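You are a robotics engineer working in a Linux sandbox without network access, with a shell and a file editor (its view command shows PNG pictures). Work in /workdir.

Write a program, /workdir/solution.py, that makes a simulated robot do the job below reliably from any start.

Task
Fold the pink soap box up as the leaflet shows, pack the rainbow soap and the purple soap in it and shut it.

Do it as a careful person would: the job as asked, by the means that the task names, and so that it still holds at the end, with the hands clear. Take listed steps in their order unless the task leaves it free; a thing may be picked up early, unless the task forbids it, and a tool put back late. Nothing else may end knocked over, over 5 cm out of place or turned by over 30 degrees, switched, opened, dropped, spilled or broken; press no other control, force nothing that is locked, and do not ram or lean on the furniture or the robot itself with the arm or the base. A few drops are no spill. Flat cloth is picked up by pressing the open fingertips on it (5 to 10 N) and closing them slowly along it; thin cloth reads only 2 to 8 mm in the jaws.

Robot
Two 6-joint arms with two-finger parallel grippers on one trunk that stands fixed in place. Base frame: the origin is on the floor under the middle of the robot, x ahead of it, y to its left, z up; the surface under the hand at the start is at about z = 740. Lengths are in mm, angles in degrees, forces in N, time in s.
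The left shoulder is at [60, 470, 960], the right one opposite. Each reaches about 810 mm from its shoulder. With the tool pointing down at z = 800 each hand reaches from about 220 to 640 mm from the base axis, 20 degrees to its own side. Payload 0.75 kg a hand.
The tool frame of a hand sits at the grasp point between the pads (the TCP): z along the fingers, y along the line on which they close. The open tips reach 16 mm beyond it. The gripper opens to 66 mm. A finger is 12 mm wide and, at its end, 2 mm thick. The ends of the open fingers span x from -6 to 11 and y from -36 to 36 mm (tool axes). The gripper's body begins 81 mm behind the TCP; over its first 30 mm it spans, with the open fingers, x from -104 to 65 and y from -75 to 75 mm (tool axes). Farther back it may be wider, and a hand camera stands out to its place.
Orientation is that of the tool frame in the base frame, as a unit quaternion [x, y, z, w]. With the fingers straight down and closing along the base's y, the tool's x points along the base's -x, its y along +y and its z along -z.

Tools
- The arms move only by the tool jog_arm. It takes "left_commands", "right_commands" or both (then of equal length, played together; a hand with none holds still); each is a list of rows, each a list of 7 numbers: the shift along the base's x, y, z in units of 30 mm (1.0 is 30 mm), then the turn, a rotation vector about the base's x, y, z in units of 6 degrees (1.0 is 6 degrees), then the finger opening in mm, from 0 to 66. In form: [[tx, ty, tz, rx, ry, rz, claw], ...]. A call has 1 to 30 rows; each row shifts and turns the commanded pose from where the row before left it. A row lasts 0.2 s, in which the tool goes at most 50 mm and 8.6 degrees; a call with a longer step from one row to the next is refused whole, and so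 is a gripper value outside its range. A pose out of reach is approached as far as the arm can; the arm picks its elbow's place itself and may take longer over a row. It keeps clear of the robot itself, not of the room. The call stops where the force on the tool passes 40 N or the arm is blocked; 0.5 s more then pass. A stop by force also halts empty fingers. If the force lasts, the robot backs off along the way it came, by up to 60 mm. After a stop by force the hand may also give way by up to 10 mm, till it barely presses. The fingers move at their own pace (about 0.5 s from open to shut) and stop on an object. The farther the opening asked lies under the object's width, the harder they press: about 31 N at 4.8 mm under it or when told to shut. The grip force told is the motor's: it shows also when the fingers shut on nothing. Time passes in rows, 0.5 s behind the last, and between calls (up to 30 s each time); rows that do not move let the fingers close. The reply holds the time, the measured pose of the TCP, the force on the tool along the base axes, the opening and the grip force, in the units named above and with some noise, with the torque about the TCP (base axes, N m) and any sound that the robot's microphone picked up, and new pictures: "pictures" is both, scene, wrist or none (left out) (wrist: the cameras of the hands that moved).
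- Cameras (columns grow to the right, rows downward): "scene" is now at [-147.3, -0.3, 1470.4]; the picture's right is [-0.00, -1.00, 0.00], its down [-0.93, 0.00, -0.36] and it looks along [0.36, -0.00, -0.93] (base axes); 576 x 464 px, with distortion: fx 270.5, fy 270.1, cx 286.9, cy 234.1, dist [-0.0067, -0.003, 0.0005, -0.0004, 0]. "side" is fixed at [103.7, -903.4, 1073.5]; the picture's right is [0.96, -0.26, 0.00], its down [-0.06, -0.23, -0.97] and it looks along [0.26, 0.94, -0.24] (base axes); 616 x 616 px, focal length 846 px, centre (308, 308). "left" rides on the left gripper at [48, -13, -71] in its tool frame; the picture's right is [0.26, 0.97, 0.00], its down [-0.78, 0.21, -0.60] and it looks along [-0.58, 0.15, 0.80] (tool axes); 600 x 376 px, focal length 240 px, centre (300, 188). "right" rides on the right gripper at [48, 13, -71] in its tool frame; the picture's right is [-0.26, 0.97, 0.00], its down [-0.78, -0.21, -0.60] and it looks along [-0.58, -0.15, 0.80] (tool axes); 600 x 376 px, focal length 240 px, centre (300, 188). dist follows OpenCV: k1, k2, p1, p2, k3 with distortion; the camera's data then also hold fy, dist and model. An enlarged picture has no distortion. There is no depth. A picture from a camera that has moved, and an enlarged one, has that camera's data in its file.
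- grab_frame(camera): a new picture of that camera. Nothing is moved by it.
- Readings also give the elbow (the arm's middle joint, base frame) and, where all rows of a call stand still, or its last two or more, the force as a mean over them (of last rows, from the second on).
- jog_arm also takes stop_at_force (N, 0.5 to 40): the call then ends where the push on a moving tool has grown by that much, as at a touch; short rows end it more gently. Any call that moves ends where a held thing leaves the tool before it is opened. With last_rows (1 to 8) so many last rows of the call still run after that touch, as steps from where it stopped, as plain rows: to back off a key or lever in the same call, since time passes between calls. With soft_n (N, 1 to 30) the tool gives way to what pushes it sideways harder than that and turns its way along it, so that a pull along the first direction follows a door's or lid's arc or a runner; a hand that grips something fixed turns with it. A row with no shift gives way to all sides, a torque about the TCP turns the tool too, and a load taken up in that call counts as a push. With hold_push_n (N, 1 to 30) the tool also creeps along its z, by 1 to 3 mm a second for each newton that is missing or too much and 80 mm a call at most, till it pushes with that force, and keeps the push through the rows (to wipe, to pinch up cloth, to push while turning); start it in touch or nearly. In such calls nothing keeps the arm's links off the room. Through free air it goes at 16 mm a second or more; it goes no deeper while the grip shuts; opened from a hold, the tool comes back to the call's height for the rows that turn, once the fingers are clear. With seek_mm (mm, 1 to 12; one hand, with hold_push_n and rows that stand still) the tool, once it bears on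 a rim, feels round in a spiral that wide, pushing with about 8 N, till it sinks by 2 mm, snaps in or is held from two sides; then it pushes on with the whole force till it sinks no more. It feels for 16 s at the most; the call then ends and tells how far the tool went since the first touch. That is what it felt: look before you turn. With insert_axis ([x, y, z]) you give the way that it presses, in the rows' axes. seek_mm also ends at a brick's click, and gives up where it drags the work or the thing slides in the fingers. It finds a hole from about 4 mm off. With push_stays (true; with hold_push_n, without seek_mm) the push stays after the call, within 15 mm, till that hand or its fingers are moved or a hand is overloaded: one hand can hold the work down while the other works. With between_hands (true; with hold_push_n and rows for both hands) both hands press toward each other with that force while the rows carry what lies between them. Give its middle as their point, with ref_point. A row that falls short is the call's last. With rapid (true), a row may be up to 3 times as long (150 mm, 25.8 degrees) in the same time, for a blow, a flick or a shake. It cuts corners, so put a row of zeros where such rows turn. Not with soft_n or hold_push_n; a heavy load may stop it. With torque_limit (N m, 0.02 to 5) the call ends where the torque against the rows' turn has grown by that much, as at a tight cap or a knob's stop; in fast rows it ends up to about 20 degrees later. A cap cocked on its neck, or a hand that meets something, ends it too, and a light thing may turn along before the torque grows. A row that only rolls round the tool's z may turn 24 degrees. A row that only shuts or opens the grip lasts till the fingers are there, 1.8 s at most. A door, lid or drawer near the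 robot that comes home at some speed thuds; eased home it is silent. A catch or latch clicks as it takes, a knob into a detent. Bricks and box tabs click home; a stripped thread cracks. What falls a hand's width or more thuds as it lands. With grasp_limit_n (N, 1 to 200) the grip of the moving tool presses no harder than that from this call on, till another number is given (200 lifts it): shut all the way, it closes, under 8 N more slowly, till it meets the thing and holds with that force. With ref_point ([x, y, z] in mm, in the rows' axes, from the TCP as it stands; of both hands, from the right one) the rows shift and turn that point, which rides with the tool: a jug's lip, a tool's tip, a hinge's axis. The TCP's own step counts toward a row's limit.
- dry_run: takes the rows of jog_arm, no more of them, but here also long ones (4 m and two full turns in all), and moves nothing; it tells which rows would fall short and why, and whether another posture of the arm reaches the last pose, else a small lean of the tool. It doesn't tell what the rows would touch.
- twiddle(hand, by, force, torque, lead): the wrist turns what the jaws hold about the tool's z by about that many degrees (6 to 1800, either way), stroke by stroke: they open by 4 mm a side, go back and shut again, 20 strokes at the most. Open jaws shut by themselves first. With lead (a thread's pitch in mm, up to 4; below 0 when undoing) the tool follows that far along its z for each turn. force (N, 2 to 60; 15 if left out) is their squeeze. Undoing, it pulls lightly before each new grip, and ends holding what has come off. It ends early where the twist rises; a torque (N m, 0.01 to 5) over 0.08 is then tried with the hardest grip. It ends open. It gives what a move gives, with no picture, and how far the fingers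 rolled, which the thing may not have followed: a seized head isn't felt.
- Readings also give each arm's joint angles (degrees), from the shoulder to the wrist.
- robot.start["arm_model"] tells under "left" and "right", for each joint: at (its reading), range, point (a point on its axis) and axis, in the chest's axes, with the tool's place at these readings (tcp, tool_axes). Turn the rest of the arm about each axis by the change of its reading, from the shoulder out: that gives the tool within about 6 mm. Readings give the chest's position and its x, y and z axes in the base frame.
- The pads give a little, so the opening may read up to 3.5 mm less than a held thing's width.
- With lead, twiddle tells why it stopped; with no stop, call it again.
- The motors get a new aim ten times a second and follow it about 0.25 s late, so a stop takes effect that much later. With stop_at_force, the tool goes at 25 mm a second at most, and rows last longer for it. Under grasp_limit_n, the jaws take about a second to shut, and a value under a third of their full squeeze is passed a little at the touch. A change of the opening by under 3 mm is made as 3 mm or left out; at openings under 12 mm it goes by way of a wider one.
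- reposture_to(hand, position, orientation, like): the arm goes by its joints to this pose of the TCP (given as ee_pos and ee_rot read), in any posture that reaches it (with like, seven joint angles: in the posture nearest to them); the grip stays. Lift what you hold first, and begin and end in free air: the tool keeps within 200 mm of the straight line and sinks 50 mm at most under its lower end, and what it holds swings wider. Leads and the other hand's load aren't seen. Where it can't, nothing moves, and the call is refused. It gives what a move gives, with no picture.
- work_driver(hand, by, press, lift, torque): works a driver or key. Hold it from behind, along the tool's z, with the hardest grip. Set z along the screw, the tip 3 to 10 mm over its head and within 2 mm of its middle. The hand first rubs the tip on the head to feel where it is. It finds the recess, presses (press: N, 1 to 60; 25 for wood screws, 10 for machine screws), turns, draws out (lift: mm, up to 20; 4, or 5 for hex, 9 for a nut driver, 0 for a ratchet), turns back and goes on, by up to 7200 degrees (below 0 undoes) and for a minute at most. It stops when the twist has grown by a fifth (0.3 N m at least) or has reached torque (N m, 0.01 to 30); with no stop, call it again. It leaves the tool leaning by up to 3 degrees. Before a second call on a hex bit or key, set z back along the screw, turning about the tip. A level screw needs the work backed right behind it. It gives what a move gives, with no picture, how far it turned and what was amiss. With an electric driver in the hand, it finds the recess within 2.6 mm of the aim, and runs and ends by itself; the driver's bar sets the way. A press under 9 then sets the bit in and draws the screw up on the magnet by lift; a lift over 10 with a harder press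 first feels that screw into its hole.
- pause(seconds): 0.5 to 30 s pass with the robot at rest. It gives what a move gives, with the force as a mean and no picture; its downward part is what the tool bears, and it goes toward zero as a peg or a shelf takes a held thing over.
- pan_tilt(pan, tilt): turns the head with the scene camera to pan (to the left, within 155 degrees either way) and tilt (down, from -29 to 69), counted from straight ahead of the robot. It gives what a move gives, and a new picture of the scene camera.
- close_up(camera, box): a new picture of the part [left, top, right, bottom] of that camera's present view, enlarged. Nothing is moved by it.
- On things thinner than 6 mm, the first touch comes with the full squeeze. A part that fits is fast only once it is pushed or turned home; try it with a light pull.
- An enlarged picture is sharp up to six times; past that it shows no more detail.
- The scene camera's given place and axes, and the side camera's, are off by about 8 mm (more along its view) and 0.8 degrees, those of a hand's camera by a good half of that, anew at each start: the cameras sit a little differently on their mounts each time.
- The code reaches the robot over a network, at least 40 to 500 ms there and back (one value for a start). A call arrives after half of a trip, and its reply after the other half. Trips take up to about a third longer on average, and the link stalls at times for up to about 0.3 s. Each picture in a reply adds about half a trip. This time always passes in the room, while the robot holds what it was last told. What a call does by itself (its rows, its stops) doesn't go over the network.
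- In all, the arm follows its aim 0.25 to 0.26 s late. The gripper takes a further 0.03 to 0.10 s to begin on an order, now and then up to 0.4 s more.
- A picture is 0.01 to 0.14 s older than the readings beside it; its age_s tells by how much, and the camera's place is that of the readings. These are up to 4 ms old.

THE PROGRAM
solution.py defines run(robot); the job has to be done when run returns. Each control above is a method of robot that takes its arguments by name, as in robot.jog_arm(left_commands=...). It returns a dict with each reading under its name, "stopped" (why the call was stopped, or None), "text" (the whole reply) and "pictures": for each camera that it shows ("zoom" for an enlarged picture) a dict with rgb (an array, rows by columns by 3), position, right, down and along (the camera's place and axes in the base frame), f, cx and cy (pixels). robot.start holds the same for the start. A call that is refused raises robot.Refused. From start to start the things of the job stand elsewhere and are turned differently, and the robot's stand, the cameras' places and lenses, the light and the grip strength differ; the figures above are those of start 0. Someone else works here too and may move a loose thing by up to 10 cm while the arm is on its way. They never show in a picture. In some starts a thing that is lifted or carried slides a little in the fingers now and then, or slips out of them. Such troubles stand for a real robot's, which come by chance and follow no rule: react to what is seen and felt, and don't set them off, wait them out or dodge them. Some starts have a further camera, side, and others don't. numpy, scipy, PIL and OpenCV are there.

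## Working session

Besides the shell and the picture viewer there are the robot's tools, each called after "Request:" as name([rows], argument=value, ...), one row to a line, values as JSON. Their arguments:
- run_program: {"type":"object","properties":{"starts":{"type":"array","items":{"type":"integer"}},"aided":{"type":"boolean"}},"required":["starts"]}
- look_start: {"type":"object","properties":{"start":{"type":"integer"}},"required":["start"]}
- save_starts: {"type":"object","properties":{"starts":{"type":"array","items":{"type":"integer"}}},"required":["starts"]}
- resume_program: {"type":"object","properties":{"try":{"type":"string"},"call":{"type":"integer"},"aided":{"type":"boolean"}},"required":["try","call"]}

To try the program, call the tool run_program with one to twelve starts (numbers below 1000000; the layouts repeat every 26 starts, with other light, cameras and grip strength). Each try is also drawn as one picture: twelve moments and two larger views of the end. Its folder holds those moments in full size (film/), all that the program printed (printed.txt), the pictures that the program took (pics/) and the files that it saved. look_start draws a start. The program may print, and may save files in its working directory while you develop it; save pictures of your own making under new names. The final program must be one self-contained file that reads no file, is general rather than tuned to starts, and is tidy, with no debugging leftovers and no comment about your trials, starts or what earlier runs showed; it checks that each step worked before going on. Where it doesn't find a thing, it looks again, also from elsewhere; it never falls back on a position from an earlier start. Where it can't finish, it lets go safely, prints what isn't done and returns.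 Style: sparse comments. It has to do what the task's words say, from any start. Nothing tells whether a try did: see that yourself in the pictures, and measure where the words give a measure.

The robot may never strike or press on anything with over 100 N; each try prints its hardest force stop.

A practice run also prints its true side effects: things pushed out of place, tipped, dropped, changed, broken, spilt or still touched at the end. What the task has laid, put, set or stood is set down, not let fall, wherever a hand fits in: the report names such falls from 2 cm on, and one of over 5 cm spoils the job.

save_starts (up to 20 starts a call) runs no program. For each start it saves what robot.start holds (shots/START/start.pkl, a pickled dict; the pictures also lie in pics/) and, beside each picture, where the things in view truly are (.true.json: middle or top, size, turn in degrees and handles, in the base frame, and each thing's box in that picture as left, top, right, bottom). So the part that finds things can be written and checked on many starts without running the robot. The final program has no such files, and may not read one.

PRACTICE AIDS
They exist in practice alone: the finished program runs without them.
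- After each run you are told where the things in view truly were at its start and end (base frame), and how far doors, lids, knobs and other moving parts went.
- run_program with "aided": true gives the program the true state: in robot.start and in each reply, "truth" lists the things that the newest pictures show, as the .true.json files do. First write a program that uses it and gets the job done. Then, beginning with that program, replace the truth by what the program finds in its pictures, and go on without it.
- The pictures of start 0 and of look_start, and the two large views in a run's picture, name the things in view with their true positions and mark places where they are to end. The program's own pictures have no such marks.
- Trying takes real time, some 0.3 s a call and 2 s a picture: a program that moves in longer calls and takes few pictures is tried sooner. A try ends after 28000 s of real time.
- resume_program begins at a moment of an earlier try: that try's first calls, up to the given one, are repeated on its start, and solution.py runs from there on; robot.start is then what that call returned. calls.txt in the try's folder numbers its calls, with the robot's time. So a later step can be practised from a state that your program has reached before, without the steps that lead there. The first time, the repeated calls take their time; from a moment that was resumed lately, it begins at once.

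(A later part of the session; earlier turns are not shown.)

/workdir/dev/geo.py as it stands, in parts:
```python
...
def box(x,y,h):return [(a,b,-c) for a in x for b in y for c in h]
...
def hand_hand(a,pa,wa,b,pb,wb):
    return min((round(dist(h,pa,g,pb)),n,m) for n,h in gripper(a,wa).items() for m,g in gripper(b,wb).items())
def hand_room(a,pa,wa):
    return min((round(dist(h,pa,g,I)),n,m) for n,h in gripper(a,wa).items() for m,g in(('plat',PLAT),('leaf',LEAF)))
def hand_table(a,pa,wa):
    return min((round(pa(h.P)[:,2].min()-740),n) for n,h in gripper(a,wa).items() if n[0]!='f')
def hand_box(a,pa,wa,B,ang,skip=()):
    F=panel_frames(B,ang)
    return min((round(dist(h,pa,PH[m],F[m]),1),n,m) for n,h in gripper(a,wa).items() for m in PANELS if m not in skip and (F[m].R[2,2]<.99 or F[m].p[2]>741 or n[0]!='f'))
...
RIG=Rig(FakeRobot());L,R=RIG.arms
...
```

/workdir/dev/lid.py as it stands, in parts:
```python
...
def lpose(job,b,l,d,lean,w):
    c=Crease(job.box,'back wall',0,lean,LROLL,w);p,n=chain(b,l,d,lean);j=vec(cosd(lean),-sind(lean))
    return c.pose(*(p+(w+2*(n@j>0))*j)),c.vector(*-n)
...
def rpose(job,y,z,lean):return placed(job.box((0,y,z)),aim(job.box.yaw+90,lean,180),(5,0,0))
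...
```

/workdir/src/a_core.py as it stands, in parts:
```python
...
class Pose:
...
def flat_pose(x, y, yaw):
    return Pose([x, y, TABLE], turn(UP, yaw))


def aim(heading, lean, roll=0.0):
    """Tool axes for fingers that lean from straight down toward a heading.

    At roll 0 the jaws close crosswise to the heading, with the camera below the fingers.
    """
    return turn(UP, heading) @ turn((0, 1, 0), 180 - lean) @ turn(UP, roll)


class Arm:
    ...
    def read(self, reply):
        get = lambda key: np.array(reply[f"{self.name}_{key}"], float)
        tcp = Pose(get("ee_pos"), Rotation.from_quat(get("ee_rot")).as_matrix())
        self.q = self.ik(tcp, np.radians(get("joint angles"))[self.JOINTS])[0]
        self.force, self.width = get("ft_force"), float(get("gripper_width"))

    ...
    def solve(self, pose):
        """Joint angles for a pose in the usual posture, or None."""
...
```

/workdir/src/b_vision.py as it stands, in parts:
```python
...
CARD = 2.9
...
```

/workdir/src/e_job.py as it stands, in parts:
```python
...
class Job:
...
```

```bash
cd /workdir && cat src/e_job.py && cat dev/harness.py dev/build.py dev/last.sh
```

```text
def heading_of(direction):
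    return np.degrees(np.arctan2(direction[1], direction[0]))


def inside(points, polygon):
    contour = np.asarray(polygon, np.float32)[:, :2].copy()
    return np.array([cv2.pointPolygonTest(contour, (float(x), float(y)), True) for x, y in np.asarray(points)[:, :2]])


class Crease:
    """Where to put one finger's end to fold a panel up from a flat one. Places are (outward, up) from the crease."""

    def __init__(self, box, name, along, lean, roll, opening, length=None):
        panel = PANELS[name]
        self.out, self.lean, self.opening = box.R @ panel.out, lean, opening
        self.origin = box((panel.crease + along * np.abs(panel.axis)) * (1, 1, 0))
        self.length = length or panel.length
        self.R = aim(heading_of(-self.out), lean, roll)
        self.finger = vec(0, np.sign(self.R[:, 1] @ self.out) * opening / 2, 0)

    def vector(self, u, z):
        return u * self.out + z * UP

    def pose(self, u, z, lean=None):
        R = self.R if lean is None else turn(cross(UP, self.out), lean - self.lean) @ self.R
        return placed(self.origin + self.vector(u, z), R, self.finger)

    def place(self, arm):
        d = arm.pose(self.finger) - self.origin
        return vec(d @ self.out, d[2])

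    def touching(self, angle, z):
        """How far out the finger's end is, at height z, when the finger bears on the panel's outside."""
        half, s, c = CARD / 2, sind(angle), cosd(angle)
        on_edge = self.length * c + half * s - (half + self.length * s - half * c - z) * np.tan(np.radians(self.lean + 4.5))
        return max(on_edge, ((z - half) * c + half) / s)


class Job:
    def __init__(self, rig):
        self.rig, self.left, self.right = rig, rig.left, rig.right
        self.angles = {}

    def relocate(self, arm):
        flat = [name for name, frame in panel_frames(Pose((0, 0, 0)), self.angles).items() if frame.R[2, 2] > 0.999]
        samples = edge_samples(OUTLINE)
        samples = samples[np.max([inside(samples[:, 0], PANELS[name].corners) for name in flat], 0) > -1]
        pose, count, _ = fit_edges(look(self.rig, arm), self.box, samples, vec(15, 15, 1.5, 0.4, 0.4, 5))
        self.box = flat_pose(*pose.p[:2], pose.yaw)
        LOG("box", arm.name, self.box.p, self.box.yaw, count)  #DEV

    def drag(self, poses):
        """Both hands press on the flat blank, far apart, and slide it through the poses."""
        rig, middle = self.rig, poses[len(poses) // 2]
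        spots = np.array([(x, y, CARD) for x in range(-110, 111, 5) for y in range(-115, 200, 5)])
        spots = spots[inside(spots, OUTLINE) > 12]
        offset = middle(spots) - middle((0, 30, 0))
        paths = []
        for arm in rig.arms:
            spot = spots[np.argmax(np.minimum(arm.sign * offset[:, 1], 115) - 2 * np.abs(offset[:, 0]))]
            R = aim(-90 * arm.sign, 22)
            paths.append([Pose(pose(spot) + (0, 0, 2), R) for pose in [self.box, *poses]])
        lifted = lambda index, z: [[path[index].shifted(0, 0, z)] for path in paths]
        rig.move_both(*lifted(0, 25), speed=35, claw=0, free=True)
        rig.move_both(*lifted(0, 0), speed=6)
        rig.move_both(*lifted(0, 0), load=-8 * UP)
        rig.move_both(*[path[1:] for path in paths], speed=10)
        rig.move_both(*lifted(-1, 60), speed=15, load=np.zeros(3))
        self.box = poses[-1]

    def other(self, arm):
        return self.right if arm is self.left else self.left

    def hold(self, arm, point, R, force=26):
        pose = Pose(self.box(point) + 5 * abs(R[2, 0]) * UP, R)
        self.rig.travel(arm, pose.shifted(0, 0, 70), pose.shifted(0, 0, 15), claw=0)
        self.rig.send({arm: arm.rows([pose], 4) + arm.stay(4, load=-force * UP)})

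    def let_go(self, arm, rise=70):
        pose = arm.target
        self.rig.send({arm: arm.stay(3, load=np.zeros(3)) + arm.rows([pose.shifted(0, 0, 8), pose.shifted(0, 0, rise)], 20)})

    def pry(self, arm, crease, push, radius, angle):
        """Lifts a flat panel by friction on its cut edge and keeps it up until the crease has taken a set."""
        rig, holder, length, low = self.rig, self.other(arm), crease.length, 2 * sind(crease.lean)
        down, height = holder.load, radius * sind(angle)
        rig.move(arm, crease.pose(length + 5, 9), speed=12, claw=crease.opening, free=True)
        rig.move(arm, crease.pose(length + 3.5, low), speed=3, load=-4 * UP)
        rows = arm.rows([crease.pose(length, low)], 1.5, load=crease.vector(-4, -4))
        rows += arm.stay(4, load=crease.vector(-push, -3))
        rig.send({arm: rows, holder: holder.stay(len(rows), load=down + crease.vector(0.5 * push, 0))})
        for z in np.arange(0.25, 1.8, 0.15) * height:
            a = np.degrees(np.arcsin(min(z, crease.place(arm)[1] + 5, height) / radius))
            force = crease.vector(-push * cosd(a) - 3 * sind(a), 3 * cosd(a) - push * sind(a))
            rig.move(arm, crease.pose(length - radius * (1 - cosd(a)), low + z), load=force)
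            if crease.place(arm)[1] > 0.92 * height:
                break
        rig.robot.pause(seconds=2)
        TRUTH("held", arm.name)  #DEV
        rows = arm.rows([crease.pose(length + 2, 0.6 * height)], 3, load=np.zeros(3))
        rig.send({arm: rows + arm.rows([crease.pose(length + 9, 8)], 6), holder: holder.stay(3, load=down)})

    def overfold(self, arm, crease, angle, force, seconds):
        """Gets under a panel that stands a little open, and folds it far over for a while."""
        rig, length, radius = self.rig, crease.length, 0.67 * crease.length
        rig.move(arm, crease.pose(length + 6, 8), crease.pose(length + 4, 0), speed=6, load=-2 * UP)
        rows = []
        for a in np.r_[12:90:7, 90:angle:8, angle]:
            z = np.clip(length * sind(a) - 5 - 0.1 * a, 0, radius) if a < 90 else CARD / 2 * (1 - cosd(a)) + radius * sind(a)
            load = crease.vector(-force * sind(max(a, 90)), force * cosd(max(a, 90)))
            rows += arm.rows([crease.pose(crease.touching(a, z), z)], 6, load=load)
        rig.send({arm: rows})
        LOG("over", crease.place(arm), (crease.touching(a, z), z), arm.force); TRUTH("over", arm.name)  #DEV
        rig.robot.pause(seconds=seconds)
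        TRUTH("held", arm.name)  #DEV
        rig.move(arm, crease.pose(-0.3 * length, length), crease.pose(0, length + 25), speed=10, load=np.zeros(3))

    def on_panel(self, name, grip, **angles):
        """The hand's pose for a grip that is given in the flat blank, with some creases at other angles."""
        return panel_frames(self.box, {**self.angles, **{k.replace("_", " "): v for k, v in angles.items()}})[name] * grip

    def fold_ear(self, arm, hand, end, top=146, seconds=7):
        """Takes the ear by its faces and turns it about its crease, which also keeps the side upright."""
        rig, name, side = self.rig, f"{hand} {end} ear", f"{hand} side"
        up, out = PANELS[side].out, PANELS[name].out
        grip = Pose(PANELS[name].crease + 33 * out + 2.5 * up, turn(cross(out, up), 15) @ np.c_[-out, cross(up, out), -up])
        at = lambda angle, rise=0: self.on_panel(name, grip.shifted(rise * up), **{name: angle, side: 83})
        rig.travel(arm, at(0, 45), at(0, 25), claw=26)
        rig.send({arm: arm.rows([at(0)], 6) + arm.stay(4, claw=0)})
        LOG("grip", arm.width, arm.force); TRUTH("gripped", arm.name)  #DEV
        rig.move(arm, *[at(angle) for angle in np.linspace(0, top, 12)[1:]], speed=9)
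        LOG("turned", arm.width, arm.force); TRUTH("turned", arm.name)  #DEV
        rig.robot.pause(seconds=seconds)
        rows = arm.rows([at(angle) for angle in np.linspace(top, 90, 5)[1:]], 9) + arm.stay(2, claw=20)
        rig.send({arm: rows + arm.rows([at(90, 45)], 12)})
        self.angles[name] = 86

    def wall_grip(self, name, along, depth=14):
        panel = PANELS[name]
        point = panel.crease + along * np.abs(panel.axis) + (panel.length - depth) * panel.out
        return [Pose(point, np.c_[k * panel.axis, k * UP, -panel.out]) for k in (1, -1)]

    def carry(self, arm, name, goal):
        """Slides the box to a pose by one of its walls."""
        rig, start = self.rig, self.box
        boxes = [start.step(start.to(goal) * k) for k in np.linspace(0, 1, 7)]
        paths = [[panel_frames(box, self.angles)[name] * grip for box in boxes] for grip in self.wall_grip(name, 0)]
        roll = lambda path: max(9 if q is None else abs(q[5]) for q in map(arm.solve, path))
        path = min(paths, key=roll)
        rig.travel(arm, path[0].shifted(0, 0, 50), path[0] * Pose((0, 0, -24)), claw=26)
        rig.send({arm: arm.rows([path[0]], 6) + arm.stay(4, claw=0)})
        rig.move(arm, *path[1:], speed=10)
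        rig.send({arm: arm.stay(2, claw=26) + arm.rows([path[-1] * Pose((0, 0, -60))], 15)})
        self.box = goal

    def straddle(self, crease, outer, inner):
        """The hand's pose and opening that put its two finger ends at two places."""
        du, dz = np.subtract(outer, inner)
        R = turn(cross(UP, crease.out), np.degrees(np.arctan2(-dz, du)) - crease.lean) @ crease.R
        return Pose(crease.origin + crease.vector(*np.add(outer, inner) / 2), R), float(np.hypot(du, dz))


import pickle, base64, traceback
np.set_printoptions(precision=1, suppress=True, linewidth=200)
_LOG = []
class Proxy:
    def __init__(s, robot, n):
        s._r, s.n, s.start, s.Refused, s.truth, s.t = robot, n, robot.start, robot.Refused, {}, 0
        s.note(robot.start)
    def note(s, r):
        t = r.get('truth'); t = t['things'] if isinstance(t, dict) else t
        s.t = r.get('t', s.t)
        if t and r.get('pictures'): s.truth = {x['name'].replace('pink soap box ', ''): x for x in t}
    def __getattr__(s, name):
        def call(**k):
            s.n += 1
            r = getattr(s._r, name)(**k); s.note(r); s.last = r
            if name == 'jog_arm' and any(w in r['text'] for w in ('short', 'itself', 'reach', 'clear')): LOG('TEXT', [l[:200] for l in r['text'].split('\n') if not l.startswith(('left_','right_','t:','chest','head'))][:3])
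            return r
        return call
PX = None
def fmt(a):
    if isinstance(a, (float, np.floating)): return f'{a:.1f}'
    if isinstance(a, (list, tuple)): return '[' + ' '.join(map(fmt, a)) + ']'
    if isinstance(a, dict): return '{' + ' '.join(f'{k}:{fmt(v)}' for k, v in a.items()) + '}'
    return str(a)
def LOG(*a):
    with open('log.txt', 'a') as f: f.write(f'#{PX.n} ' + ' '.join(map(fmt, a)) + '\n')
def short(n): return ''.join(w[0] for w in n.split()).upper() if n not in ('lid',) else 'LID'
def TRUTH(tag='', cam=None):
    if cam: PX.grab_frame(camera=cam)
    T = PX.truth; b = T.get('pink soap box')
    LOG(tag, 'T', {short(n): x['now'] for n, x in T.items() if abs(x.get('now', 0) - SEEN.get(n, 0)) > 0.9}, b and [*b['centre'], b['yaw'], b['tilt']])
    SEEN.update({n: x['now'] for n, x in T.items() if abs(x.get('now', 0) - SEEN.get(n, 0)) > 0.9})
SEEN = {}
def ZOOM(cam, P, half):
    c = CAMS[cam]; v = View(c); u = v.project(np.array(P, float)); r = v.f * half / v.pose.inv()(P)[2]
    H, W = c['rgb'].shape[:2]; a = H / W; u = np.clip(u, [r, r * a], [W - r, H - r * a])
    return PX.close_up(camera=cam, box=[float(u[0] - r), float(u[1] - r * a), float(u[0] + r), float(u[1] + r * a)])
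CAMS = {}
def enc(o):
    if isinstance(o, Pose): return ('Pose', o.p, o.R)
    if isinstance(o, Arm): return ('Arm', o.name)
    if isinstance(o, dict): return {k: enc(v) for k, v in o.items()}
    if isinstance(o, list): return [enc(v) for v in o]
    return o
def dec(o, rig=None):
    if isinstance(o, tuple) and o and isinstance(o[0], str) and o[0] == 'Pose': return Pose(o[1], o[2])
    if isinstance(o, tuple) and o and isinstance(o[0], str) and o[0] == 'Arm': return getattr(rig, o[1])
    if isinstance(o, dict): return {k: dec(v, rig) for k, v in o.items()}
    if isinstance(o, list): return [dec(v, rig) for v in o]
    return o
def CHECK(name, job):
    rig = job.rig
    cams = {k: {**v, 'rgb': v['rgb'].shape} for k, v in CAMS.items()}
    pickle.dump((PX.n, [enc(a.__dict__) for a in rig.arms], enc({k: v for k, v in job.__dict__.items() if k != 'rig'}), cams), open(f'ck_{name}.pkl', 'wb'))
    LOG('checkpoint', name, 't', PX.t)
def run(robot):
    global PX
    if RESUME:
        n, arms, state, cams = pickle.loads(base64.b64decode(RESUME))
        PX = Proxy(robot, n); rig = Rig.__new__(Rig); rig.robot = PX
        rig.left, rig.right = rig.arms = [Arm.__new__(Arm), Arm.__new__(Arm)]
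        for a, d in zip(rig.arms, arms): a.strain = np.zeros(6); a.__dict__.update(dec(d))
        CAMS.update({k: {**v, 'rgb': np.zeros(v['rgb'], np.uint8)} for k, v in cams.items()})
        job = Job(rig); job.__dict__.update(dec(state, rig))
    else:
        PX = Proxy(robot, 0); job = Job(Rig(PX)); CAMS.update({k: v for k, v in robot.start['pictures'].items() if k in ('side', 'scene')})
    try:
        experiment(job)
    except Exception:
        LOG(traceback.format_exc()[-900:]); print('EXC')
def ang(n, cam='left'):
    if cam: PX.grab_frame(camera=cam)
    return PX.truth.get(n, {}).get('now', -99)
def TIPZOOM(arm, finger, half=45):
    mount = Pose([48, -13 * arm.sign, -71], np.array([[.26 * arm.sign, .97, 0], [-.78, .21 * arm.sign, -.6], [-.58, .15 * arm.sign, .8]]).T)
    l = mount.inv()(TIP + finger); u = vec(300, 188) + 240 * l[:2] / l[2]
    return PX.close_up(camera=arm.name, box=[float(u[0] - half), float(u[1] - half * .63), float(u[0] + half), float(u[1] + half * .63)])
import sys,glob,base64,pickle,os
src=''.join(open(f).read() for f in sorted(glob.glob('/workdir/src/*.py')))
if 'class Job' not in src: src+='\n\nclass Job:\n    def __init__(s,rig): s.rig=rig\n'
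ck=open(sys.argv[2],'rb').read() if len(sys.argv)>2 else b''
open('/workdir/solution.py','w').write(src+open('/workdir/dev/harness.py').read()+open(sys.argv[1]).read()+f'\nRESUME={base64.b64encode(ck)!r}\n')
compile(open('/workdir/solution.py').read(),'s','exec')
if ck: print('resume call',pickle.loads(ck)[0])
d=$(ls -d /workdir/runs/* | tail -1); echo $d; cat $d/log.txt
```

```bash
cd /workdir && cat dev/x21.py && echo ------- && cat dev/x10.py && echo ------ && cat dev/geo.py
```

```text
def pinch(job,arm,c,steps,speed=3,squeeze=0,limit=200,truth=True):
    rows=[]
    for a,b in zip(steps,steps[1:]):
        a,b=np.array(a,float),np.array(b,float)
        for k in np.linspace(0,1,int(np.abs(a-b)[:4].max()/speed)+2)[1:]:
            s=a+k*(b-a);p,w=job.straddle(c,s[:2],s[2:4])
            rows+=arm.rows([p],10,claw=np.clip(w-squeeze,0,66),load=c.vector(*s[4:]))
    try:job.rig.send({arm:rows},grasp_limit_n=limit)
    except Slipped:pass
    h=vec(0,arm.width/2,0)*np.sign(c.finger[1]);f=lambda p:vec((p-c.origin)@c.out,p[2]-740)
    LOG(vec(*steps[-1]),'O',f(arm.pose(h)),'I',f(arm.pose(-h)),'F',vec(arm.force@c.out,arm.force[2]),PX.last[f'{arm.name}_grip_force'])
    if truth:TRUTH('',arm.name)
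def truthbox(job,cam):
    TRUTH('',cam);b=PX.truth['pink soap box'];job.box=flat_pose(b['centre'][0]+2.5,b['centre'][1]-(2 if cam=='left' else 4),b['yaw'])
def lidpose(job,b,l,d,lean):
    c=Crease(job.box,'back wall',0,lean,0,0);a=b+l
    e,n=vec(cosd(a),sind(a)),vec(sind(a),-cosd(a))
    E=vec(0,1.45)+36.1*vec(cosd(b),sind(b))+94*e+1.45*n
    x=vec(cosd(lean),-sind(lean))
    f=vec(sind(lean-22),cosd(lean-22))
    if f@n<0: p=E-d*f+5*x
    else: p=E-d*e+(5*x*np.sign(x@n))
    return c.pose(*p),c.vector(*-n)

def heard():return [l for l in PX.last['text'].split('\n') if 'heard' in l]
def unflap(job,goal):
    rig=job.rig;L,R=rig.arms
    c=Crease(job.box,'lid flap',0,0,-90,50)
    P=lambda u,z:c.pose(u+50,z)
    rig.move(L,L.target.shifted(0,0,60),load=np.zeros(3));rig.travel(L,P(-22,70),P(-22,36),claw=50)
    for u in(3,7,10,13,16,19):
        rig.move(L,P(-10,33),P(-2,25),P(u,20),speed=5,load=c.vector(8,-2));PX.pause(seconds=1);a=ang('lid flap','side')
        rig.move(L,P(-2,27),P(-16,36),speed=6,load=np.zeros(3));b=ang('lid flap','side');LOG(u,a,b)
        if b<goal:break
    rig.move(L,L.target.shifted(0,0,40))

def horn(job,w=15,back=0):
    R=aim(job.box.yaw+90,35,ROLL);return Pose(job.box((0,-46.8,30.5)),R)*Pose((0,0,-back))
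def push(job,S,verbose=True,extra=0):
    rig=job.rig;L,R=rig.arms;c=Crease(job.box,'back wall',0,40,0,0)
    for k,(s0,s1) in enumerate(zip(S,S[1:])):
        rows=[]
        for t in(.33,.66,1):
            p,n=lidpose(job,*(np.array(s0)+t*np.subtract(s1,s0)));rows+=L.rows([p],6,load=(3+extra)*n+(c.vector(-3,0) if s1[0]<35 else 0))
        rig.send({L:rows})
        if verbose:LOG(s1,L.pose.p-p.p,L.force,heard());TRUTH('','side')
    return p
def raise_lid(job):
    rig=job.rig;L,R=rig.arms;c=Crease(job.box,'back wall',0,40,0,0)
    rig.travel(L,c.pose(150,70),c.pose(142,12),claw=40);rig.move(L,c.pose(140,5),c.pose(131,5),speed=3,load=c.vector(-1,0));TRUTH('in','side')
    push(job,[(4,5,10,40),(14,10,12,40),(30,14,15,40),(50,16,22,40),(70,16,28,38),(88,18,30,34),(90,28,30,32)],False);TRUTH('up','side')
    rig.send({R:R.stay(3,load=np.zeros(3))+R.rows([R.target.shifted(0,0,8),horn(job,back=30)],8)})
    rig.send({R:R.stay(1,claw=28)+R.rows([horn(job)],5)+R.stay(2,claw=15)});LOG('horn',R.width,R.force,R.pose.p-R.target.p);TRUTH('','side')
    CHECK('horn',job)
def shut(job):
    rig=job.rig;L,R=rig.arms
    p=push(job,[(90,28,30,32),(90,55,30,30),(90,66,30,29),(90,72,30,29),(90,77,30,29),(90,82,30,29)]);ZOOM('side',job.box((0,0,30)),110)
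    rig.send({R:R.stay(1,claw=20)+R.rows([horn(job,back=12),horn(job,back=12).shifted(job.box.R@vec(0,-80,15))],6)});LOG(heard());TRUTH('R off','side')
    p=push(job,[(90,82,30,29),(90,87,30,22),(90,92,30,20)])
    CHECK('down',job);ZOOM('side',job.box((0,0,30)),110)
    for F in(8,14):
        rig.move(L,p,p,p,load=-F*UP);LOG(F,L.pose.p-p.p,L.force,heard());TRUTH('','side')
    PX.pause(seconds=6)
    for z in(8,90):
        rig.move(L,p.shifted(0,0,z),load=np.zeros(3),speed=6);LOG(z,L.force,heard());TRUTH('rest','side')
    ZOOM('side',job.box((0,30,50)),150)
ROLL=90

def flap(job):
    rig=job.rig;L,R=rig.arms;TRUTH('','left')
    c=Crease(job.box,'lid flap',-20,12,-90,40)
    S=[0,(38,3,-18,28,0,0),(14,3,-42,28,-3,0),(14,7,-42,18,-8,-1),(15,12,-40,8,-8,-5),(13,14,-38,3,-8,-14),(6,18,-38,3,-6,-18),(1.5,20,-38,3,-4,-18)]
    S[0]=(*c.place(L),*(c.place(L)+(-39,8)),0,0)
    for k in range(len(S)-1):pinch(job,L,c,S[k:k+2],4,truth=k>3)
    PX.pause(seconds=4);TRUTH('held','left')
    rig.move(L,L.target.shifted(0,0,15),L.target.shifted(0,0,80),load=np.zeros(3),speed=10,claw=40);TRUTH('rest','left')
def wing(job,hand,B,spot,R_hold,roll,angle):
    rig=job.rig;L,R=rig.arms
    job.carry(L,'left side',B);truthbox(job,'left');rig.move(L,L.target.shifted(0,100,10))
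    C=lambda w=40:Crease(job.box,f"{hand} lid wing",4,12,roll,w)
    rig.travel(L,C().pose(45,60),claw=40);job.hold(R,spot,R_hold);truthbox(job,'left')
    job.pry(L,C(),15,28,45);L.claw=22;job.overfold(L,C(22),angle,4,4);TRUTH('rest','left')
    assert ang(f'{hand} lid wing',None)>70
    rig.move(L,L.target.shifted(0,60,40));job.let_go(R);rig.travel(R,rest_pose(R));truthbox(job,'left')
def soaps(job):
    rig=job.rig;L,R=rig.arms
    rig.travel(L,rest_pose(L));TRUTH('','side');T=dict(PX.truth)
    for name,x in(('rainbow soap',-33),('purple soap',37)):
        t=T[name];soap=Pose((t['centre'][0]+2.6,t['centre'][1]-5,770),turn(UP,t['yaw']+180))
        grip=Pose((0,0,-12),aim(0,18))
        a=soap*grip;b=job.box*Pose((x,0,CARD+24))*grip
        rig.travel(R,a.shifted(0,0,70),a.shifted(0,0,25),claw=66)
        rig.send({R:R.rows([a],5)+R.stay(4,claw=0)},grasp_limit_n=200)
        rig.move(R,a.shifted(0,0,60),speed=15)
        rig.move(R,*R.route(b.shifted(0,0,60)),speed=25)
        rig.move(R,b.shifted(0,0,10),b.shifted(0,0,0),speed=6)
        rig.send({R:R.stay(2,claw=57)+R.rows([b.shifted(0,0,60)],10)})

LROLL=90
def chain(b,l,d,lean):
    a=b+l;e,n=vec(cosd(a),sind(a)),vec(sind(a),-cosd(a))
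    E=vec(0,1.45)+36.1*vec(cosd(b),sind(b))+94*e+1.45*n;f=vec(sind(lean-24),cosd(lean-24))
    return (E-d*f if f@n<0 else E-d*e),n
def lpose(job,b,l,d,lean,w):
    c=Crease(job.box,'back wall',0,lean,LROLL,w);p,n=chain(b,l,d,lean);j=vec(cosd(lean),-sind(lean))
    return c.pose(*(p+(w+2*(n@j>0))*j)),c.vector(*-n)
def lpush(job,S,F=3,H=0,verbose=True,R_rows=None):
    rig=job.rig;L,R=rig.arms;c=Crease(job.box,'back wall',0,40,0,0)
    for s0,s1 in zip(S,S[1:]):
        rows=[]
        for t in(.25,.5,.75,1):
            s=np.array(s0)+t*np.subtract(s1,s0);p,n=lpose(job,*s);rows+=L.rows([p],6,claw=s[4],load=F*n+c.vector(-3 if s1[0]<35 else -H,0))
        with suppress(Slipped):rig.send({L:rows})
        if verbose:LOG(s1,job.box.R.T@(L.pose.p-p.p),job.box.R.T@L.force);TRUTH('','side')
    return p
def rpose(job,y,z,lean):return placed(job.box((0,y,z)),aim(job.box.yaw+90,lean,180),(5,0,0))
def raise2(job):
    rig=job.rig;L,R=rig.arms;c=Crease(job.box,'back wall',0,38,LROLL,0)
    rig.travel(L,c.pose(170,70),c.pose(165,12),claw=0);rig.move(L,c.pose(150,4),c.pose(130,4),speed=4,load=c.vector(-1,0));TRUTH('in','side')
    lpush(job,[(4,5,12,38,0),(14,10,13,38,0),(30,14,16,38,0),(50,16,23,38,0),(70,16,30,38,0),(88,18,35,35,0),(90,28,37,32,0)],verbose=False);TRUTH('up','side')
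    rig.send({R:R.stay(3,load=np.zeros(3))+R.rows([R.target.shifted(0,0,8),rpose(job,-62,52,40)],8)})
    rig.move(R,rpose(job,-62,30,40),rpose(job,-53,28,40),speed=6,claw=50);TRUTH('stop','side')
    lpush(job,[(90,28,37,32,0),(90,45,37,30,30),(90,55,38,28,64),(90,62,39,34,64),(90,68,39,32,62)])
    CHECK('straddle',job)
def tuck(job):
    rig=job.rig;L,R=rig.arms;back=job.box.R[:,1]
    ZOOM('side',job.box((0,0,40)),110)
    rig.move(R,rpose(job,-68,32,35),rpose(job,-68,53,16),speed=8,free=True)
    for y,z,F in((-58,53,0),(-52,52,5),(-46,50,10),(-38,49,13)):
        rows=R.rows([rpose(job,y,z,16)],3,load=F*back)
        with suppress(Slipped):rig.send({R:rows,L:L.stay(len(rows),load=-F*back-3*UP)})
        LOG(y,job.box.R.T@(R.pose.p-R.target.p),job.box.R.T@R.force,job.box.R.T@(L.pose.p-L.target.p));TRUTH('','side')
    ZOOM('side',job.box((0,0,40)),110)
    rig.move(R,rpose(job,-39,44,18),speed=3,load=11*back-2*UP);TRUTH('','side')
    lpush(job,[(90,68,39,32,62),(90,74,39,27,61),(90,80,39,21,60)],F=12,H=10)
    ZOOM('side',job.box((0,0,40)),110)
    rig.send({R:R.rows([rpose(job,-50,46,20),rpose(job,-90,70,25)],6,load=np.zeros(3)),L:L.stay(3,load=-8*UP)});TRUTH('R off','side')
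    p=lpush(job,[(90,80,39,21,60),(90,92,39,8,62)],F=14)
    CHECK('down',job);PX.pause(seconds=5)
    for z in(8,90):
        rig.move(L,p.shifted(0,0,z),load=np.zeros(3),speed=6,claw=66);LOG(z,L.force,heard());TRUTH('rest','side')
    PX.pause(seconds=15);TRUTH('later','side');LOG({short(n):x['now'] for n,x in PX.truth.items() if 'now' in x})
    ZOOM('side',job.box((0,30,50)),150)

def experiment(job):
    rig=job.rig;L,R=rig.arms
    wing(job,'left',flat_pose(285,55,-85),(38,135,CARD),aim(90,30),-90,162)
    wing(job,'right',flat_pose(435,60,50),(-38,135,CARD),aim(55,30),-90,162)
    job.carry(L,'left side',flat_pose(322,34,0));truthbox(job,'left');rig.move(L,L.target.shifted(0,150,40));CHECK('wings',job)
    soaps(job);rig.travel(R,rest_pose(R));job.carry(L,'left side',flat_pose(345,55,-25));truthbox(job,'left');rig.move(L,L.target.shifted(60,130,20))
    job.hold(R,(25,-12,CARD+24),aim(job.box.yaw+90,33,180),20);CHECK('ready',job)
    raise2(job);tuck(job)
-------
def experiment(job):
    rig=job.rig;L,R=rig.arms;TRUTH('','left')
    c=Crease(job.box,'front wall',0,12,90,30,76.3)
    def go(o,i):
        p,w=job.straddle(c,o,i);rig.servo(R,p,12,w,2,3)
        h=vec(0,R.width/2,0)*np.sign(c.finger[1])
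        f=lambda p:vec((p-c.origin)@c.out,p[2]-740)
        LOG(o,i,'O',f(R.pose(h)),'I',f(R.pose(-h)),R.width,rig.servoed);TRUTH('','right')
        assert ang('front wall',None)<97
    p,w=job.straddle(c,(60,62),(32,80));rig.move(R,p,claw=w)
    for o,i in(((57,36),(29,56)),((42,36),(14,56)),((28,33),(0,55)),((16,29),(-12,51)),((7,24),(-21,44)),((5,22),(-23,37)),((3,20),(-23,30)),((2,17),(-21,23)),((2,12),(-20,16)),((2,9),(-19,11))):
        go(o,i)
    CHECK('wedged',job)
    for k,(mid,lam) in enumerate(((-7,0),(-6,7),(-5,14),(-4,7),(-3.5,0),(-3.5,10),(-3.5,0))):
        p,w=job.straddle(c,(mid+5*cosd(lam),9.5-5*sind(lam)),(mid-5*cosd(lam),9.5+5*sind(lam)))
        with suppress(Slipped):rig.send({R:R.rows([p],3,claw=0,load=np.zeros(3))+R.stay(2)})
        r=PX.last;LOG(lam,R.width,r['right_grip_force'],[l for l in r['text'].split('\n') if 'sound' in l or 'click' in l],[k for k in r if 'sound' in k]);TRUTH('pinched','right')
    ZOOM('side',c.origin,90)
    rig.send({R:R.stay(3,claw=30)+R.rows([p.shifted(0,0,60)],15)});TRUTH('rest','right')
    ZOOM('side',c.origin,90)
    CHECK('rolled',job)
------
import glob,pickle
exec(''.join(open(f).read() for f in sorted(glob.glob('/workdir/src/*.py'))))
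from scipy.spatial import ConvexHull
import itertools
np.set_printoptions(precision=1,suppress=True,linewidth=200)
class Hull:
    def __init__(s,V):
        V=np.array(V,float);h=ConvexHull(V);s.E=h.equations;P=[]
        for a,b in {tuple(sorted(e)) for t in h.simplices for e in itertools.combinations(t,2)}:
            P.append(np.linspace(V[a],V[b],int(np.linalg.norm(V[a]-V[b])/4)+2))
        s.P=np.concatenate(P)
def box(x,y,h):return [(a,b,-c) for a in x for b in y for c in h]
_c={}
def gripper(name,w):
    k=(name,round(w))
    if k not in _c:
        g={};cy=-13 if name=='left' else 13
        for s in(1,-1):
            g[f'f{s}']=Hull(box((-5,5),(s*w/2,s*(w/2+2)),(0,))+box((-30,28),(s*(w/2+4.5),s*(w/2+27)),(57,))+box((-24,24),(s*(w/2+4.5),s*(w/2+27)),(85,)))
        g['rail']=Hull(box((-22,22),(-77,77),(85,105))+box((-42,28),(-77,77),(107,115)))
        g['cam']=Hull(box((30,62),(cy-13,cy+13),(84,112)))
        g['brk']=Hull(box((-113,),(-25,25),(103,))+box((-126,),(-25,25),(127,))+box((-76,-40),(-25,25),(152,))+box((-40,),(-25,25),(125,)))
        g['wrist']=Hull(box((-48,30),(-28,28),(115,235)))
        _c[k]=g
    return _c[k]
def dist(h1,p1,h2,p2):
    t=p2.inv()*p1
    a=(t(h1.P)@h2.E[:,:3].T+h2.E[:,3]).max(1).min();b=(t.inv()(h2.P)@h1.E[:,:3].T+h1.E[:,3]).max(1).min()
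    return min(a,b)
PH={n:Hull([(x,y,z) for x,y in p.corners for z in(0,CARD)]) for n,p in PANELS.items()}
PLAT=Hull([(x,y,z) for x in(0,170) for y in(-300,500) for z in(700,830)])
LEAF=Hull([(540,-200,740),(540,400,740),(540+130,-200,990),(540+130,400,990),(750,-200,740),(750,400,740)])
I=Pose((0,0,0))
def hand_hand(a,pa,wa,b,pb,wb):
    return min((round(dist(h,pa,g,pb)),n,m) for n,h in gripper(a,wa).items() for m,g in gripper(b,wb).items())
def hand_room(a,pa,wa):
    return min((round(dist(h,pa,g,I)),n,m) for n,h in gripper(a,wa).items() for m,g in(('plat',PLAT),('leaf',LEAF)))
def hand_table(a,pa,wa):
    return min((round(pa(h.P)[:,2].min()-740),n) for n,h in gripper(a,wa).items() if n[0]!='f')
def hand_box(a,pa,wa,B,ang,skip=()):
    F=panel_frames(B,ang)
    return min((round(dist(h,pa,PH[m],F[m]),1),n,m) for n,h in gripper(a,wa).items() for m in PANELS if m not in skip and (F[m].R[2,2]<.99 or F[m].p[2]>741 or n[0]!='f'))
class FakeRobot:
    def __init__(s,n=9):s.start=pickle.load(open(f'/workdir/shots/{n}/start.pkl','rb'))
RIG=Rig(FakeRobot());L,R=RIG.arms
def joints(arm,pose):
    q=arm.ik(rest_pose(arm)*Pose(-TIP),arm.q)[0];a=rest_pose(arm);d=a.to(pose)
    for k in range(1,11):q,m=arm.ik(a.step(d*k/10)*Pose(-TIP),q)
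    return np.degrees(q).round(),round(m,1)
```

```bash
cd /workdir && sed -i 's/^LROLL=90/LROLL=-90/' dev/lid.py dev/x21.py && cat > /tmp/chk.py <<'E'
exec(open('/workdir/dev/geo.py').read())
exec(open('/workdir/dev/lid.py').read())
job=Job(RIG);job.box=flat_pose(345,55,-25)
base={'left side':90,'right side':90,'front wall':90,'wall top':90,'inner wall':90,'lid flap':63,'left lid wing':92,'right lid wing':92,'left front ear':90,'right front ear':90,'left back ear':90,'right back ear':90}
Rh=Pose(job.box((25,-12,CARD+24)),aim(job.box.yaw+90,33,180))
for s in [(4,5,12,38,0),(14,10,13,38,0),(30,14,16,38,0),(50,16,23,38,0),(70,16,30,38,0),(88,18,35,35,0),(90,28,37,32,0),(90,45,37,30,30),(90,55,38,28,64),(90,62,39,34,64),(90,68,39,32,62),(90,74,39,27,61),(90,80,39,21,60),(90,92,39,8,62)]:
    p,n=lpose(job,*s);A={**base,'back wall':s[0],'lid':s[1]}
    Rp=Rh if s[1]<30 else rpose(job,-53,28,40) if s[1]<68 else rpose(job,-39,49,16)
    q=L.solve(p)
    print(s,None if q is None else np.degrees(q).round(),hand_box('left',p,s[4],job.box,A),hand_table('left',p,s[4]),hand_room('left',p,s[4]),hand_hand('left',p,s[4],'right',Rp,50))
for a in((-62,52,40),(-53,28,40),(-68,53,16),(-39,44,18)):
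    p=rpose(job,*a);q=R.solve(p);print(a,None if q is None else np.degrees(q).round(),hand_room('right',p,50))
E
python3 /tmp/chk.py
```

```text
(4, 5, 12, 38, 0) [ 18.  42.  97.  47.  57. -40.] (np.float64(-1.6), 'f-1', 'lid flap') (24, 'rail') (9, 'brk', 'leaf') (139, 'rail', 'f-1')
(14, 10, 13, 38, 0) [ 19.  38.  98.  46.  59. -36.] (np.float64(0.4), 'f-1', 'lid flap') (53, 'rail') (25, 'brk', 'leaf') (123, 'rail', 'cam')
(30, 14, 16, 38, 0) [ 22.  33.  99.  45.  60. -31.] (np.float64(0.7), 'f-1', 'lid') (87, 'rail') (49, 'brk', 'leaf') (113, 'f1', 'f-1')
(50, 16, 23, 38, 0) [ 27.  30.  99.  46.  60. -25.] (np.float64(0.3), 'f-1', 'lid') (110, 'rail') (50, 'brk', 'leaf') (85, 'f-1', 'cam')
(70, 16, 30, 38, 0) [ 32.  30.  98.  46.  58. -21.] (np.float64(0.0), 'f-1', 'lid') (117, 'rail') (60, 'brk', 'leaf') (58, 'f-1', 'cam')
(88, 18, 35, 35, 0) [ 37.  31.  96.  44.  55. -14.] (np.float64(0.0), 'f-1', 'lid') (119, 'rail') (72, 'brk', 'leaf') (36, 'f-1', 'cam')
(90, 28, 37, 32, 0) [ 40.  31.  94.  40.  53. -10.] (np.float64(-0.0), 'f-1', 'lid') (119, 'rail') (77, 'brk', 'leaf') (27, 'f-1', 'cam')
(90, 45, 37, 30, 30) [41. 33. 94. 38. 51. -9.] (np.float64(0.0), 'f-1', 'lid') (105, 'rail') (73, 'brk', 'leaf') (57, 'f-1', 'cam')
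(90, 55, 38, 28, 64) [40. 34. 95. 37. 49. -9.] (np.float64(-0.0), 'f-1', 'lid') (94, 'rail') (66, 'brk', 'leaf') (52, 'f-1', 'cam')
(90, 62, 39, 34, 64) [ 39.  36.  96.  46.  49. -18.] (np.float64(0.0), 'f-1', 'lid') (74, 'rail') (63, 'brk', 'leaf') (54, 'f-1', 'cam')
(90, 68, 39, 32, 62) [ 40.  37.  95.  43.  48. -15.] (np.float64(-0.0), 'f-1', 'lid') (74, 'rail') (63, 'brk', 'leaf') (12, 'rail', 'cam')
(90, 74, 39, 27, 61) [42. 36. 94. 36. 48. -7.] (np.float64(-0.0), 'f-1', 'lid') (81, 'rail') (64, 'brk', 'leaf') (4, 'rail', 'cam')
(90, 80, 39, 21, 60) [44. 37. 92. 27. 48.  2.] (np.float64(-0.0), 'f-1', 'lid') (90, 'rail') (72, 'brk', 'leaf') (-6, 'rail', 'cam')
(90, 92, 39, 8, 62) [49. 38. 86.  9. 52. 19.] (np.float64(-0.0), 'f-1', 'lid') (106, 'rail') (88, 'brk', 'leaf') (-14, 'rail', 'cam')
(-62, 52, 40) None (27, 'rail', 'plat')
(-53, 28, 40) None (25, 'rail', 'plat')
(-68, 53, 16) [ 61.  35.  91.   2.  38. 174.] (48, 'rail', 'plat')
(-39, 44, 18) [ 61.  39.  85.   2.  38. 174.] (49, 'rail', 'plat')
```

View /workdir/start0/pics/000_scene.png

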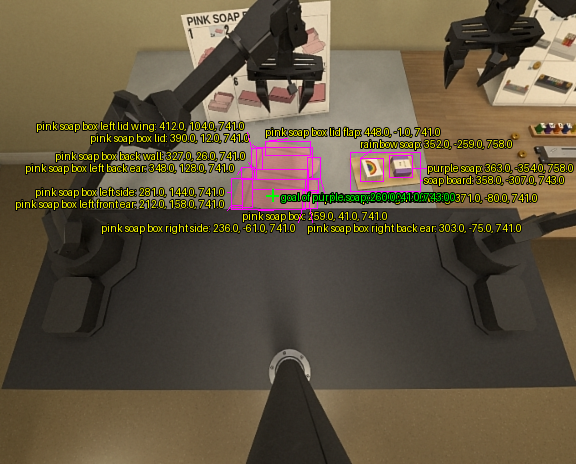

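```bash
cd /workdir && python3 - <<'E'
import json,glob
f=sorted(glob.glob('shots/9/**/*scene*.true.json',recursive=True))[0]
t=json.load(open(f))
for k,v in t.items():
    if k!='things':print(k,str(v)[:400])
for x in t['things']:
    if any(w in x['name'] for w in('lid','back wall','inner','rainbow')) or x['name']=='pink soap box':print(json.dumps(x)[:600])
E
ls runs/049_start9 runs/049_start9/* | head -60; cat runs/052_start9/log.txt | cut -c1-220 | tail -40
```

```text
time_s 0.0
{"name": "pink soap box", "centre": [322.0, 53.0, 741.0], "size": [173.0, 103.0, 3.0], "yaw": -87.0, "tilt": 0, "foot_top_z": [740.0, 743.0], "box": [183, 187, 250, 233]}
{"name": "rainbow soap", "centre": [406.0, -261.0, 758.0], "size": [64.0, 50.0, 24.0], "yaw": -165.0, "tilt": 0, "foot_top_z": [746.0, 770.0], "box": [300, 148, 325, 173]}
{"name": "pink soap box inner wall", "centre": [210.0, 48.0, 741.0], "handles": [[200.0, 48.0, 741.0]], "moves": "turns", "axis": [-0.04, 1.0, 0.0], "pivot": [227.0, 49.0, 741.0], "now": -0.0, "shut_open": [90.0, 0.0], "box": [196, 230, 254, 247]}
{"name": "pink soap box back wall", "centre": [391.0, 56.0, 741.0], "moves": "turns", "axis": [0.04, -1.0, 0.0], "pivot": [373.0, 55.0, 741.0], "now": -0.0, "shut_open": [90.0, 0.0], "box": [180, 178, 241, 203]}
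{"name": "pink soap box right lid wing", "centre": [462.0, -36.0, 741.0], "handles": [[470.0, -43.0, 741.0]], "moves": "turns", "axis": [-1.0, -0.04, 0.0], "pivot": [460.0, -23.0, 741.0], "now": 0.0, "shut_open": [90.0, 0.0], "box": [230, 157, 243, 177]}
{"name": "pink soap box lid", "centre": [456.0, 59.0, 741.0], "moves": "turns", "axis": [0.04, -1.0, 0.0], "pivot": [409.0, 57.0, 741.0], "now": -0.0, "shut_open": [90.0, 0.0], "box": [177, 155, 237, 193]}
runs/049_start9/calls.txt
runs/049_start9/ck_down.pkl
runs/049_start9/ck_lidup.pkl
runs/049_start9/ck_ready.pkl
runs/049_start9/film.png
runs/049_start9/log.txt
runs/049_start9/printed.txt
runs/049_start9/solution.py

runs/049_start9:
calls.txt
ck_down.pkl
ck_lidup.pkl
ck_ready.pkl
film
film.png
log.txt
pics
printed.txt
solution.py

runs/049_start9/film:
00_664s.png
01_664s.png
02_664s.png
03_699s.png
04_699s.png
05_699s.png
06_699s.png
07_699s.png
08_699s.png
09_723s.png
10_723s.png
11_723s.png

runs/049_start9/pics:
463_right.json
463_right.png
469_left.json
469_left.png
473_side.json
473_side.png
476_side.json
476_side.png
478_side.json
478_side.png
481_side.json
481_side.png
483_side.json
483_side.png
484_zoom.json
484_zoom.png
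486_side.json
486_side.png
488_side.json
488_side.png
490_side.json
490_side.png
491_zoom.json
491_zoom.png
#420 in T {LF:80.7 WT:79.8 IW:98.9 FW:89.2 LID:5.5 RS:87.9 RBE:85.6 LLW:95.4 LFE:89.4 RLW:99.6 BW:3.2 LS:87.9} [345.0 57.0 741.0 -24.0 0]
#427 up T {LID:45.2 BW:80.0 RBE:88.3 LBE:88.3} [345.0 57.0 741.0 -24.0 0]
#429 horn 15.4 [-2.8 -4.8  3.3] [ 1.5  1.7 -0. ]
#430  T {LID:40.9 BW:86.2} [347.0 62.0 741.0 -24.0 0]
#430 checkpoint horn t 742.5
#431 [90 55 30 30] [-1.7  1.2 -0.4] [-5.1  7.7  5.6] []
#432  T {LID:56.4 BW:90.7 LBE:90.1 RBE:90.1} [347.0 62.0 741.0 -24.0 0]
#433 [90 66 30 29] [ 4.4  6.2 -2.1] [-2.8 10.5  5.8] []
#434  T {LF:99.5 LID:65.3 LBE:92.5 RBE:92.5} [349.0 60.0 741.0 -24.0 0]
#435 [90 72 30 29] [ 2.4  3.7 -1.2] [-1.7  7.9  3.9] []
#436  T {LF:105.2 LID:71.7} [349.0 60.0 741.0 -23.0 0]
#437 [90 77 30 29] [ 0.9  2.  -1.9] [-4.3  6.6  3.8] []
#438  T {LF:108.6 LID:77.7} [349.0 60.0 741.0 -23.0 0]
#439 [90 82 30 29] [ 1.   2.4 -1.1] [-3.8  7.5  6.4] []
#440  T {LF:111.6 LID:81.8} [349.0 60.0 741.0 -23.0 0]
#442 []
#443 R off T {LID:83.6 LF:94.5 LBE:91.5} [348.0 60.0 741.0 -23.0 0]
#444 [90 87 30 22] [-0.1  0.9 -1.7] [-4.1  4.5  3.5] []
#445  T {LID:88.4 LF:92.0 BW:89.6 LBE:90.6} [348.0 60.0 741.0 -23.0 0]
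#446 [90 92 30 20] [-1.   1.2  0.1] [-4.7  4.9  4.3] []
#447  T {LID:91.3 LS:88.9 RS:88.9} [348.0 60.0 741.0 -23.0 0]
#447 checkpoint down t 757.5
#449 8 [-1.1  1.3 -3.4] [-2.3  3.3  6.2] []
#450  T {LID:93.8} [348.0 60.0 741.0 -23.0 0]
#451 14 [-1.   1.2 -3.6] [-1.4  2.1 12.8] []
#452  T {LBE:91.6} [348.0 60.0 741.0 -23.0 0]
#454 8 [ 0.5  1.1 -2.6] []
#455 rest T {LID:85.5 BW:87.6 LBE:89.3} [348.0 60.0 741.0 -23.0 0]
#456 90 [ 0.9 -1.2 -3.6] []
#457 rest T {LID:55.5 BW:51.9 LBE:86.2} [348.0 60.0 741.0 -23.0 0]
```

```bash
cd /workdir && python3 - <<'E'
import re
for f in('dev/lid.py','dev/x21.py'):
    s=open(f).read()
    s=s.replace("rpose(job,-62,52,40)","rpose(job,-62,52,31)").replace("rpose(job,-62,30,40),rpose(job,-53,28,40)","rpose(job,-62,30,31),rpose(job,-53,28,31)").replace("rpose(job,-68,32,35)","rpose(job,-68,32,28)")
    s=s.replace("[(90,68,39,32,62),(90,74,39,27,61),(90,80,39,21,60)]","[(90,68,39,32,62),(90,74,40,32,63),(90,80,41,32,64)]").replace("[(90,80,39,21,60),(90,92,39,8,62)]","[(90,80,41,32,64),(90,92,41,24,62)]")
    open(f,'w').write(s)
E
python3 dev/build.py dev/x21.py runs/053_start9/ck_flap.pkl
```

```text
resume call 284
```

Request:
resume_program(try="053_start9", call=284, aided=true)

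```text
start 9: the program ran to its end; ended at 725 s after 132 calls; force stops 1, the hardest at 40 N; side effects: soap box lid is still touched; soap box flap is still touched; picture: runs/054_start9/film.png
truly, at the start (base frame, mm): pink soap box middle [322.0, 53.0, 741.0], turned -87.0 degrees; rainbow soap middle [406.0, -261.0, 758.0], turned -165.0 degrees; pink soap box inside top [323.0, 53.0, 743.0], turned -87.0 degrees; purple soap middle [424.0, -355.0, 758.0], turned -172.0 degrees; soap board middle [415.0, -308.0, 743.0], turned -169.0 degrees; pink soap box right front ear middle [256.0, -54.0, 741.0], turned to 0.0 degrees (shut 90.0, open 0.0); pink soap box front wall middle [252.0, 50.0, 741.0], turned to -0.0 degrees (shut 90.0, open 0.0); pink soap box right side middle [326.0, -52.0, 741.0], turned to 0.0 degrees (shut 90.0, open 0.0); pink soap box wall top middle [231.0, 49.0, 741.0], turned to -0.0 degrees (shut 90.0, open 0.0); pink soap box inner wall middle [210.0, 48.0, 741.0], turned to -0.0 degrees (shut 90.0, open 0.0); pink soap box right back ear middle [395.0, -48.0, 741.0], turned to 0.0 degrees (shut 90.0, open 0.0); pink soap box back wall middle [391.0, 56.0, 741.0], turned to -0.0 degrees (shut 90.0, open 0.0); pink soap box left front ear middle [247.0, 154.0, 741.0], turned to 0.0 degrees (shut 90.0, open 0.0); pink soap box left side middle [317.0, 158.0, 741.0], turned to 0.0 degrees (shut 90.0, open 0.0); pink soap box right lid wing middle [462.0, -36.0, 741.0], turned to 0.0 degrees (shut 90.0, open 0.0); pink soap box lid middle [456.0, 59.0, 741.0], turned to -0.0 degrees (shut 90.0, open 0.0)
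truly, at the end (base frame, mm): pink soap box middle [362.0, 47.0, 741.0], turned -24.0 degrees; rainbow soap middle [319.0, 67.0, 755.0], turned 155.0 degrees; pink soap box inside top [363.0, 49.0, 743.0], turned -24.0 degrees; purple soap middle [385.0, 37.0, 755.0], turned 156.0 degrees; pink soap box lid flap middle [352.0, 25.0, 814.0], turned to 130.3 degrees (shut 90.0, open 0.0); pink soap box lid middle [368.0, 59.0, 803.0], turned to 57.8 degrees (shut 90.0, open 0.0); pink soap box wall top middle [342.0, 3.0, 778.0], turned to 79.9 degrees (shut 90.0, open 0.0); pink soap box inner wall middle [344.0, 7.0, 761.0], turned to 98.8 degrees (shut 90.0, open 0.0); pink soap box front wall middle [341.0, 0.0, 760.0], turned to 89.2 degrees (shut 90.0, open 0.0); pink soap box back wall middle [384.0, 95.0, 760.0], turned to 89.4 degrees (shut 90.0, open 0.0); pink soap box left front ear middle [283.0, 30.0, 760.0], turned to 89.4 degrees (shut 90.0, open 0.0); pink soap box left lid wing middle [290.0, 85.0, 793.0], turned to 93.3 degrees (shut 90.0, open 0.0); pink soap box right back ear middle [443.0, 64.0, 760.0], turned to 89.4 degrees (shut 90.0, open 0.0); pink soap box left back ear middle [322.0, 119.0, 760.0], turned to 89.4 degrees (shut 90.0, open 0.0); pink soap box left side middle [283.0, 83.0, 760.0], turned to 87.9 degrees (shut 90.0, open 0.0); pink soap box right side middle [442.0, 12.0, 760.0], turned to 87.9 degrees (shut 90.0, open 0.0)
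truly, parts that move: pink soap box right front ear turns from 90 (shut) to 0 (open) degrees: 0 at the start, 0 to 90.1 on the way, 89.4 at the end; pink soap box front wall turns from 90 (shut) to 0 (open) degrees: -0 at the start, -0 to 89.8 on the way, 89.2 at the end; pink soap box right side turns from 90 (shut) to 0 (open) degrees: 0 at the start, 0 to 88 on the way, 87.9 at the end; pink soap box wall top turns from 90 (shut) to 0 (open) degrees: -0 at the start, -0 to 79.9 on the way, 79.9 at the end; pink soap box inner wall turns from 90 (shut) to 0 (open) degrees: -0 at the start, -0 to 99 on the way, 98.8 at the end; pink soap box right back ear turns from 90 (shut) to 0 (open) degrees: 0 at the start, 0 to 97.5 on the way, 89.4 at the end; pink soap box back wall turns from 90 (shut) to 0 (open) degrees: -0 at the start, -0 to 91.1 on the way, 89.4 at the end; pink soap box left front ear turns from 90 (shut) to 0 (open) degrees: 0 at the start, 0 to 90.2 on the way, 89.4 at the end
EXC
```

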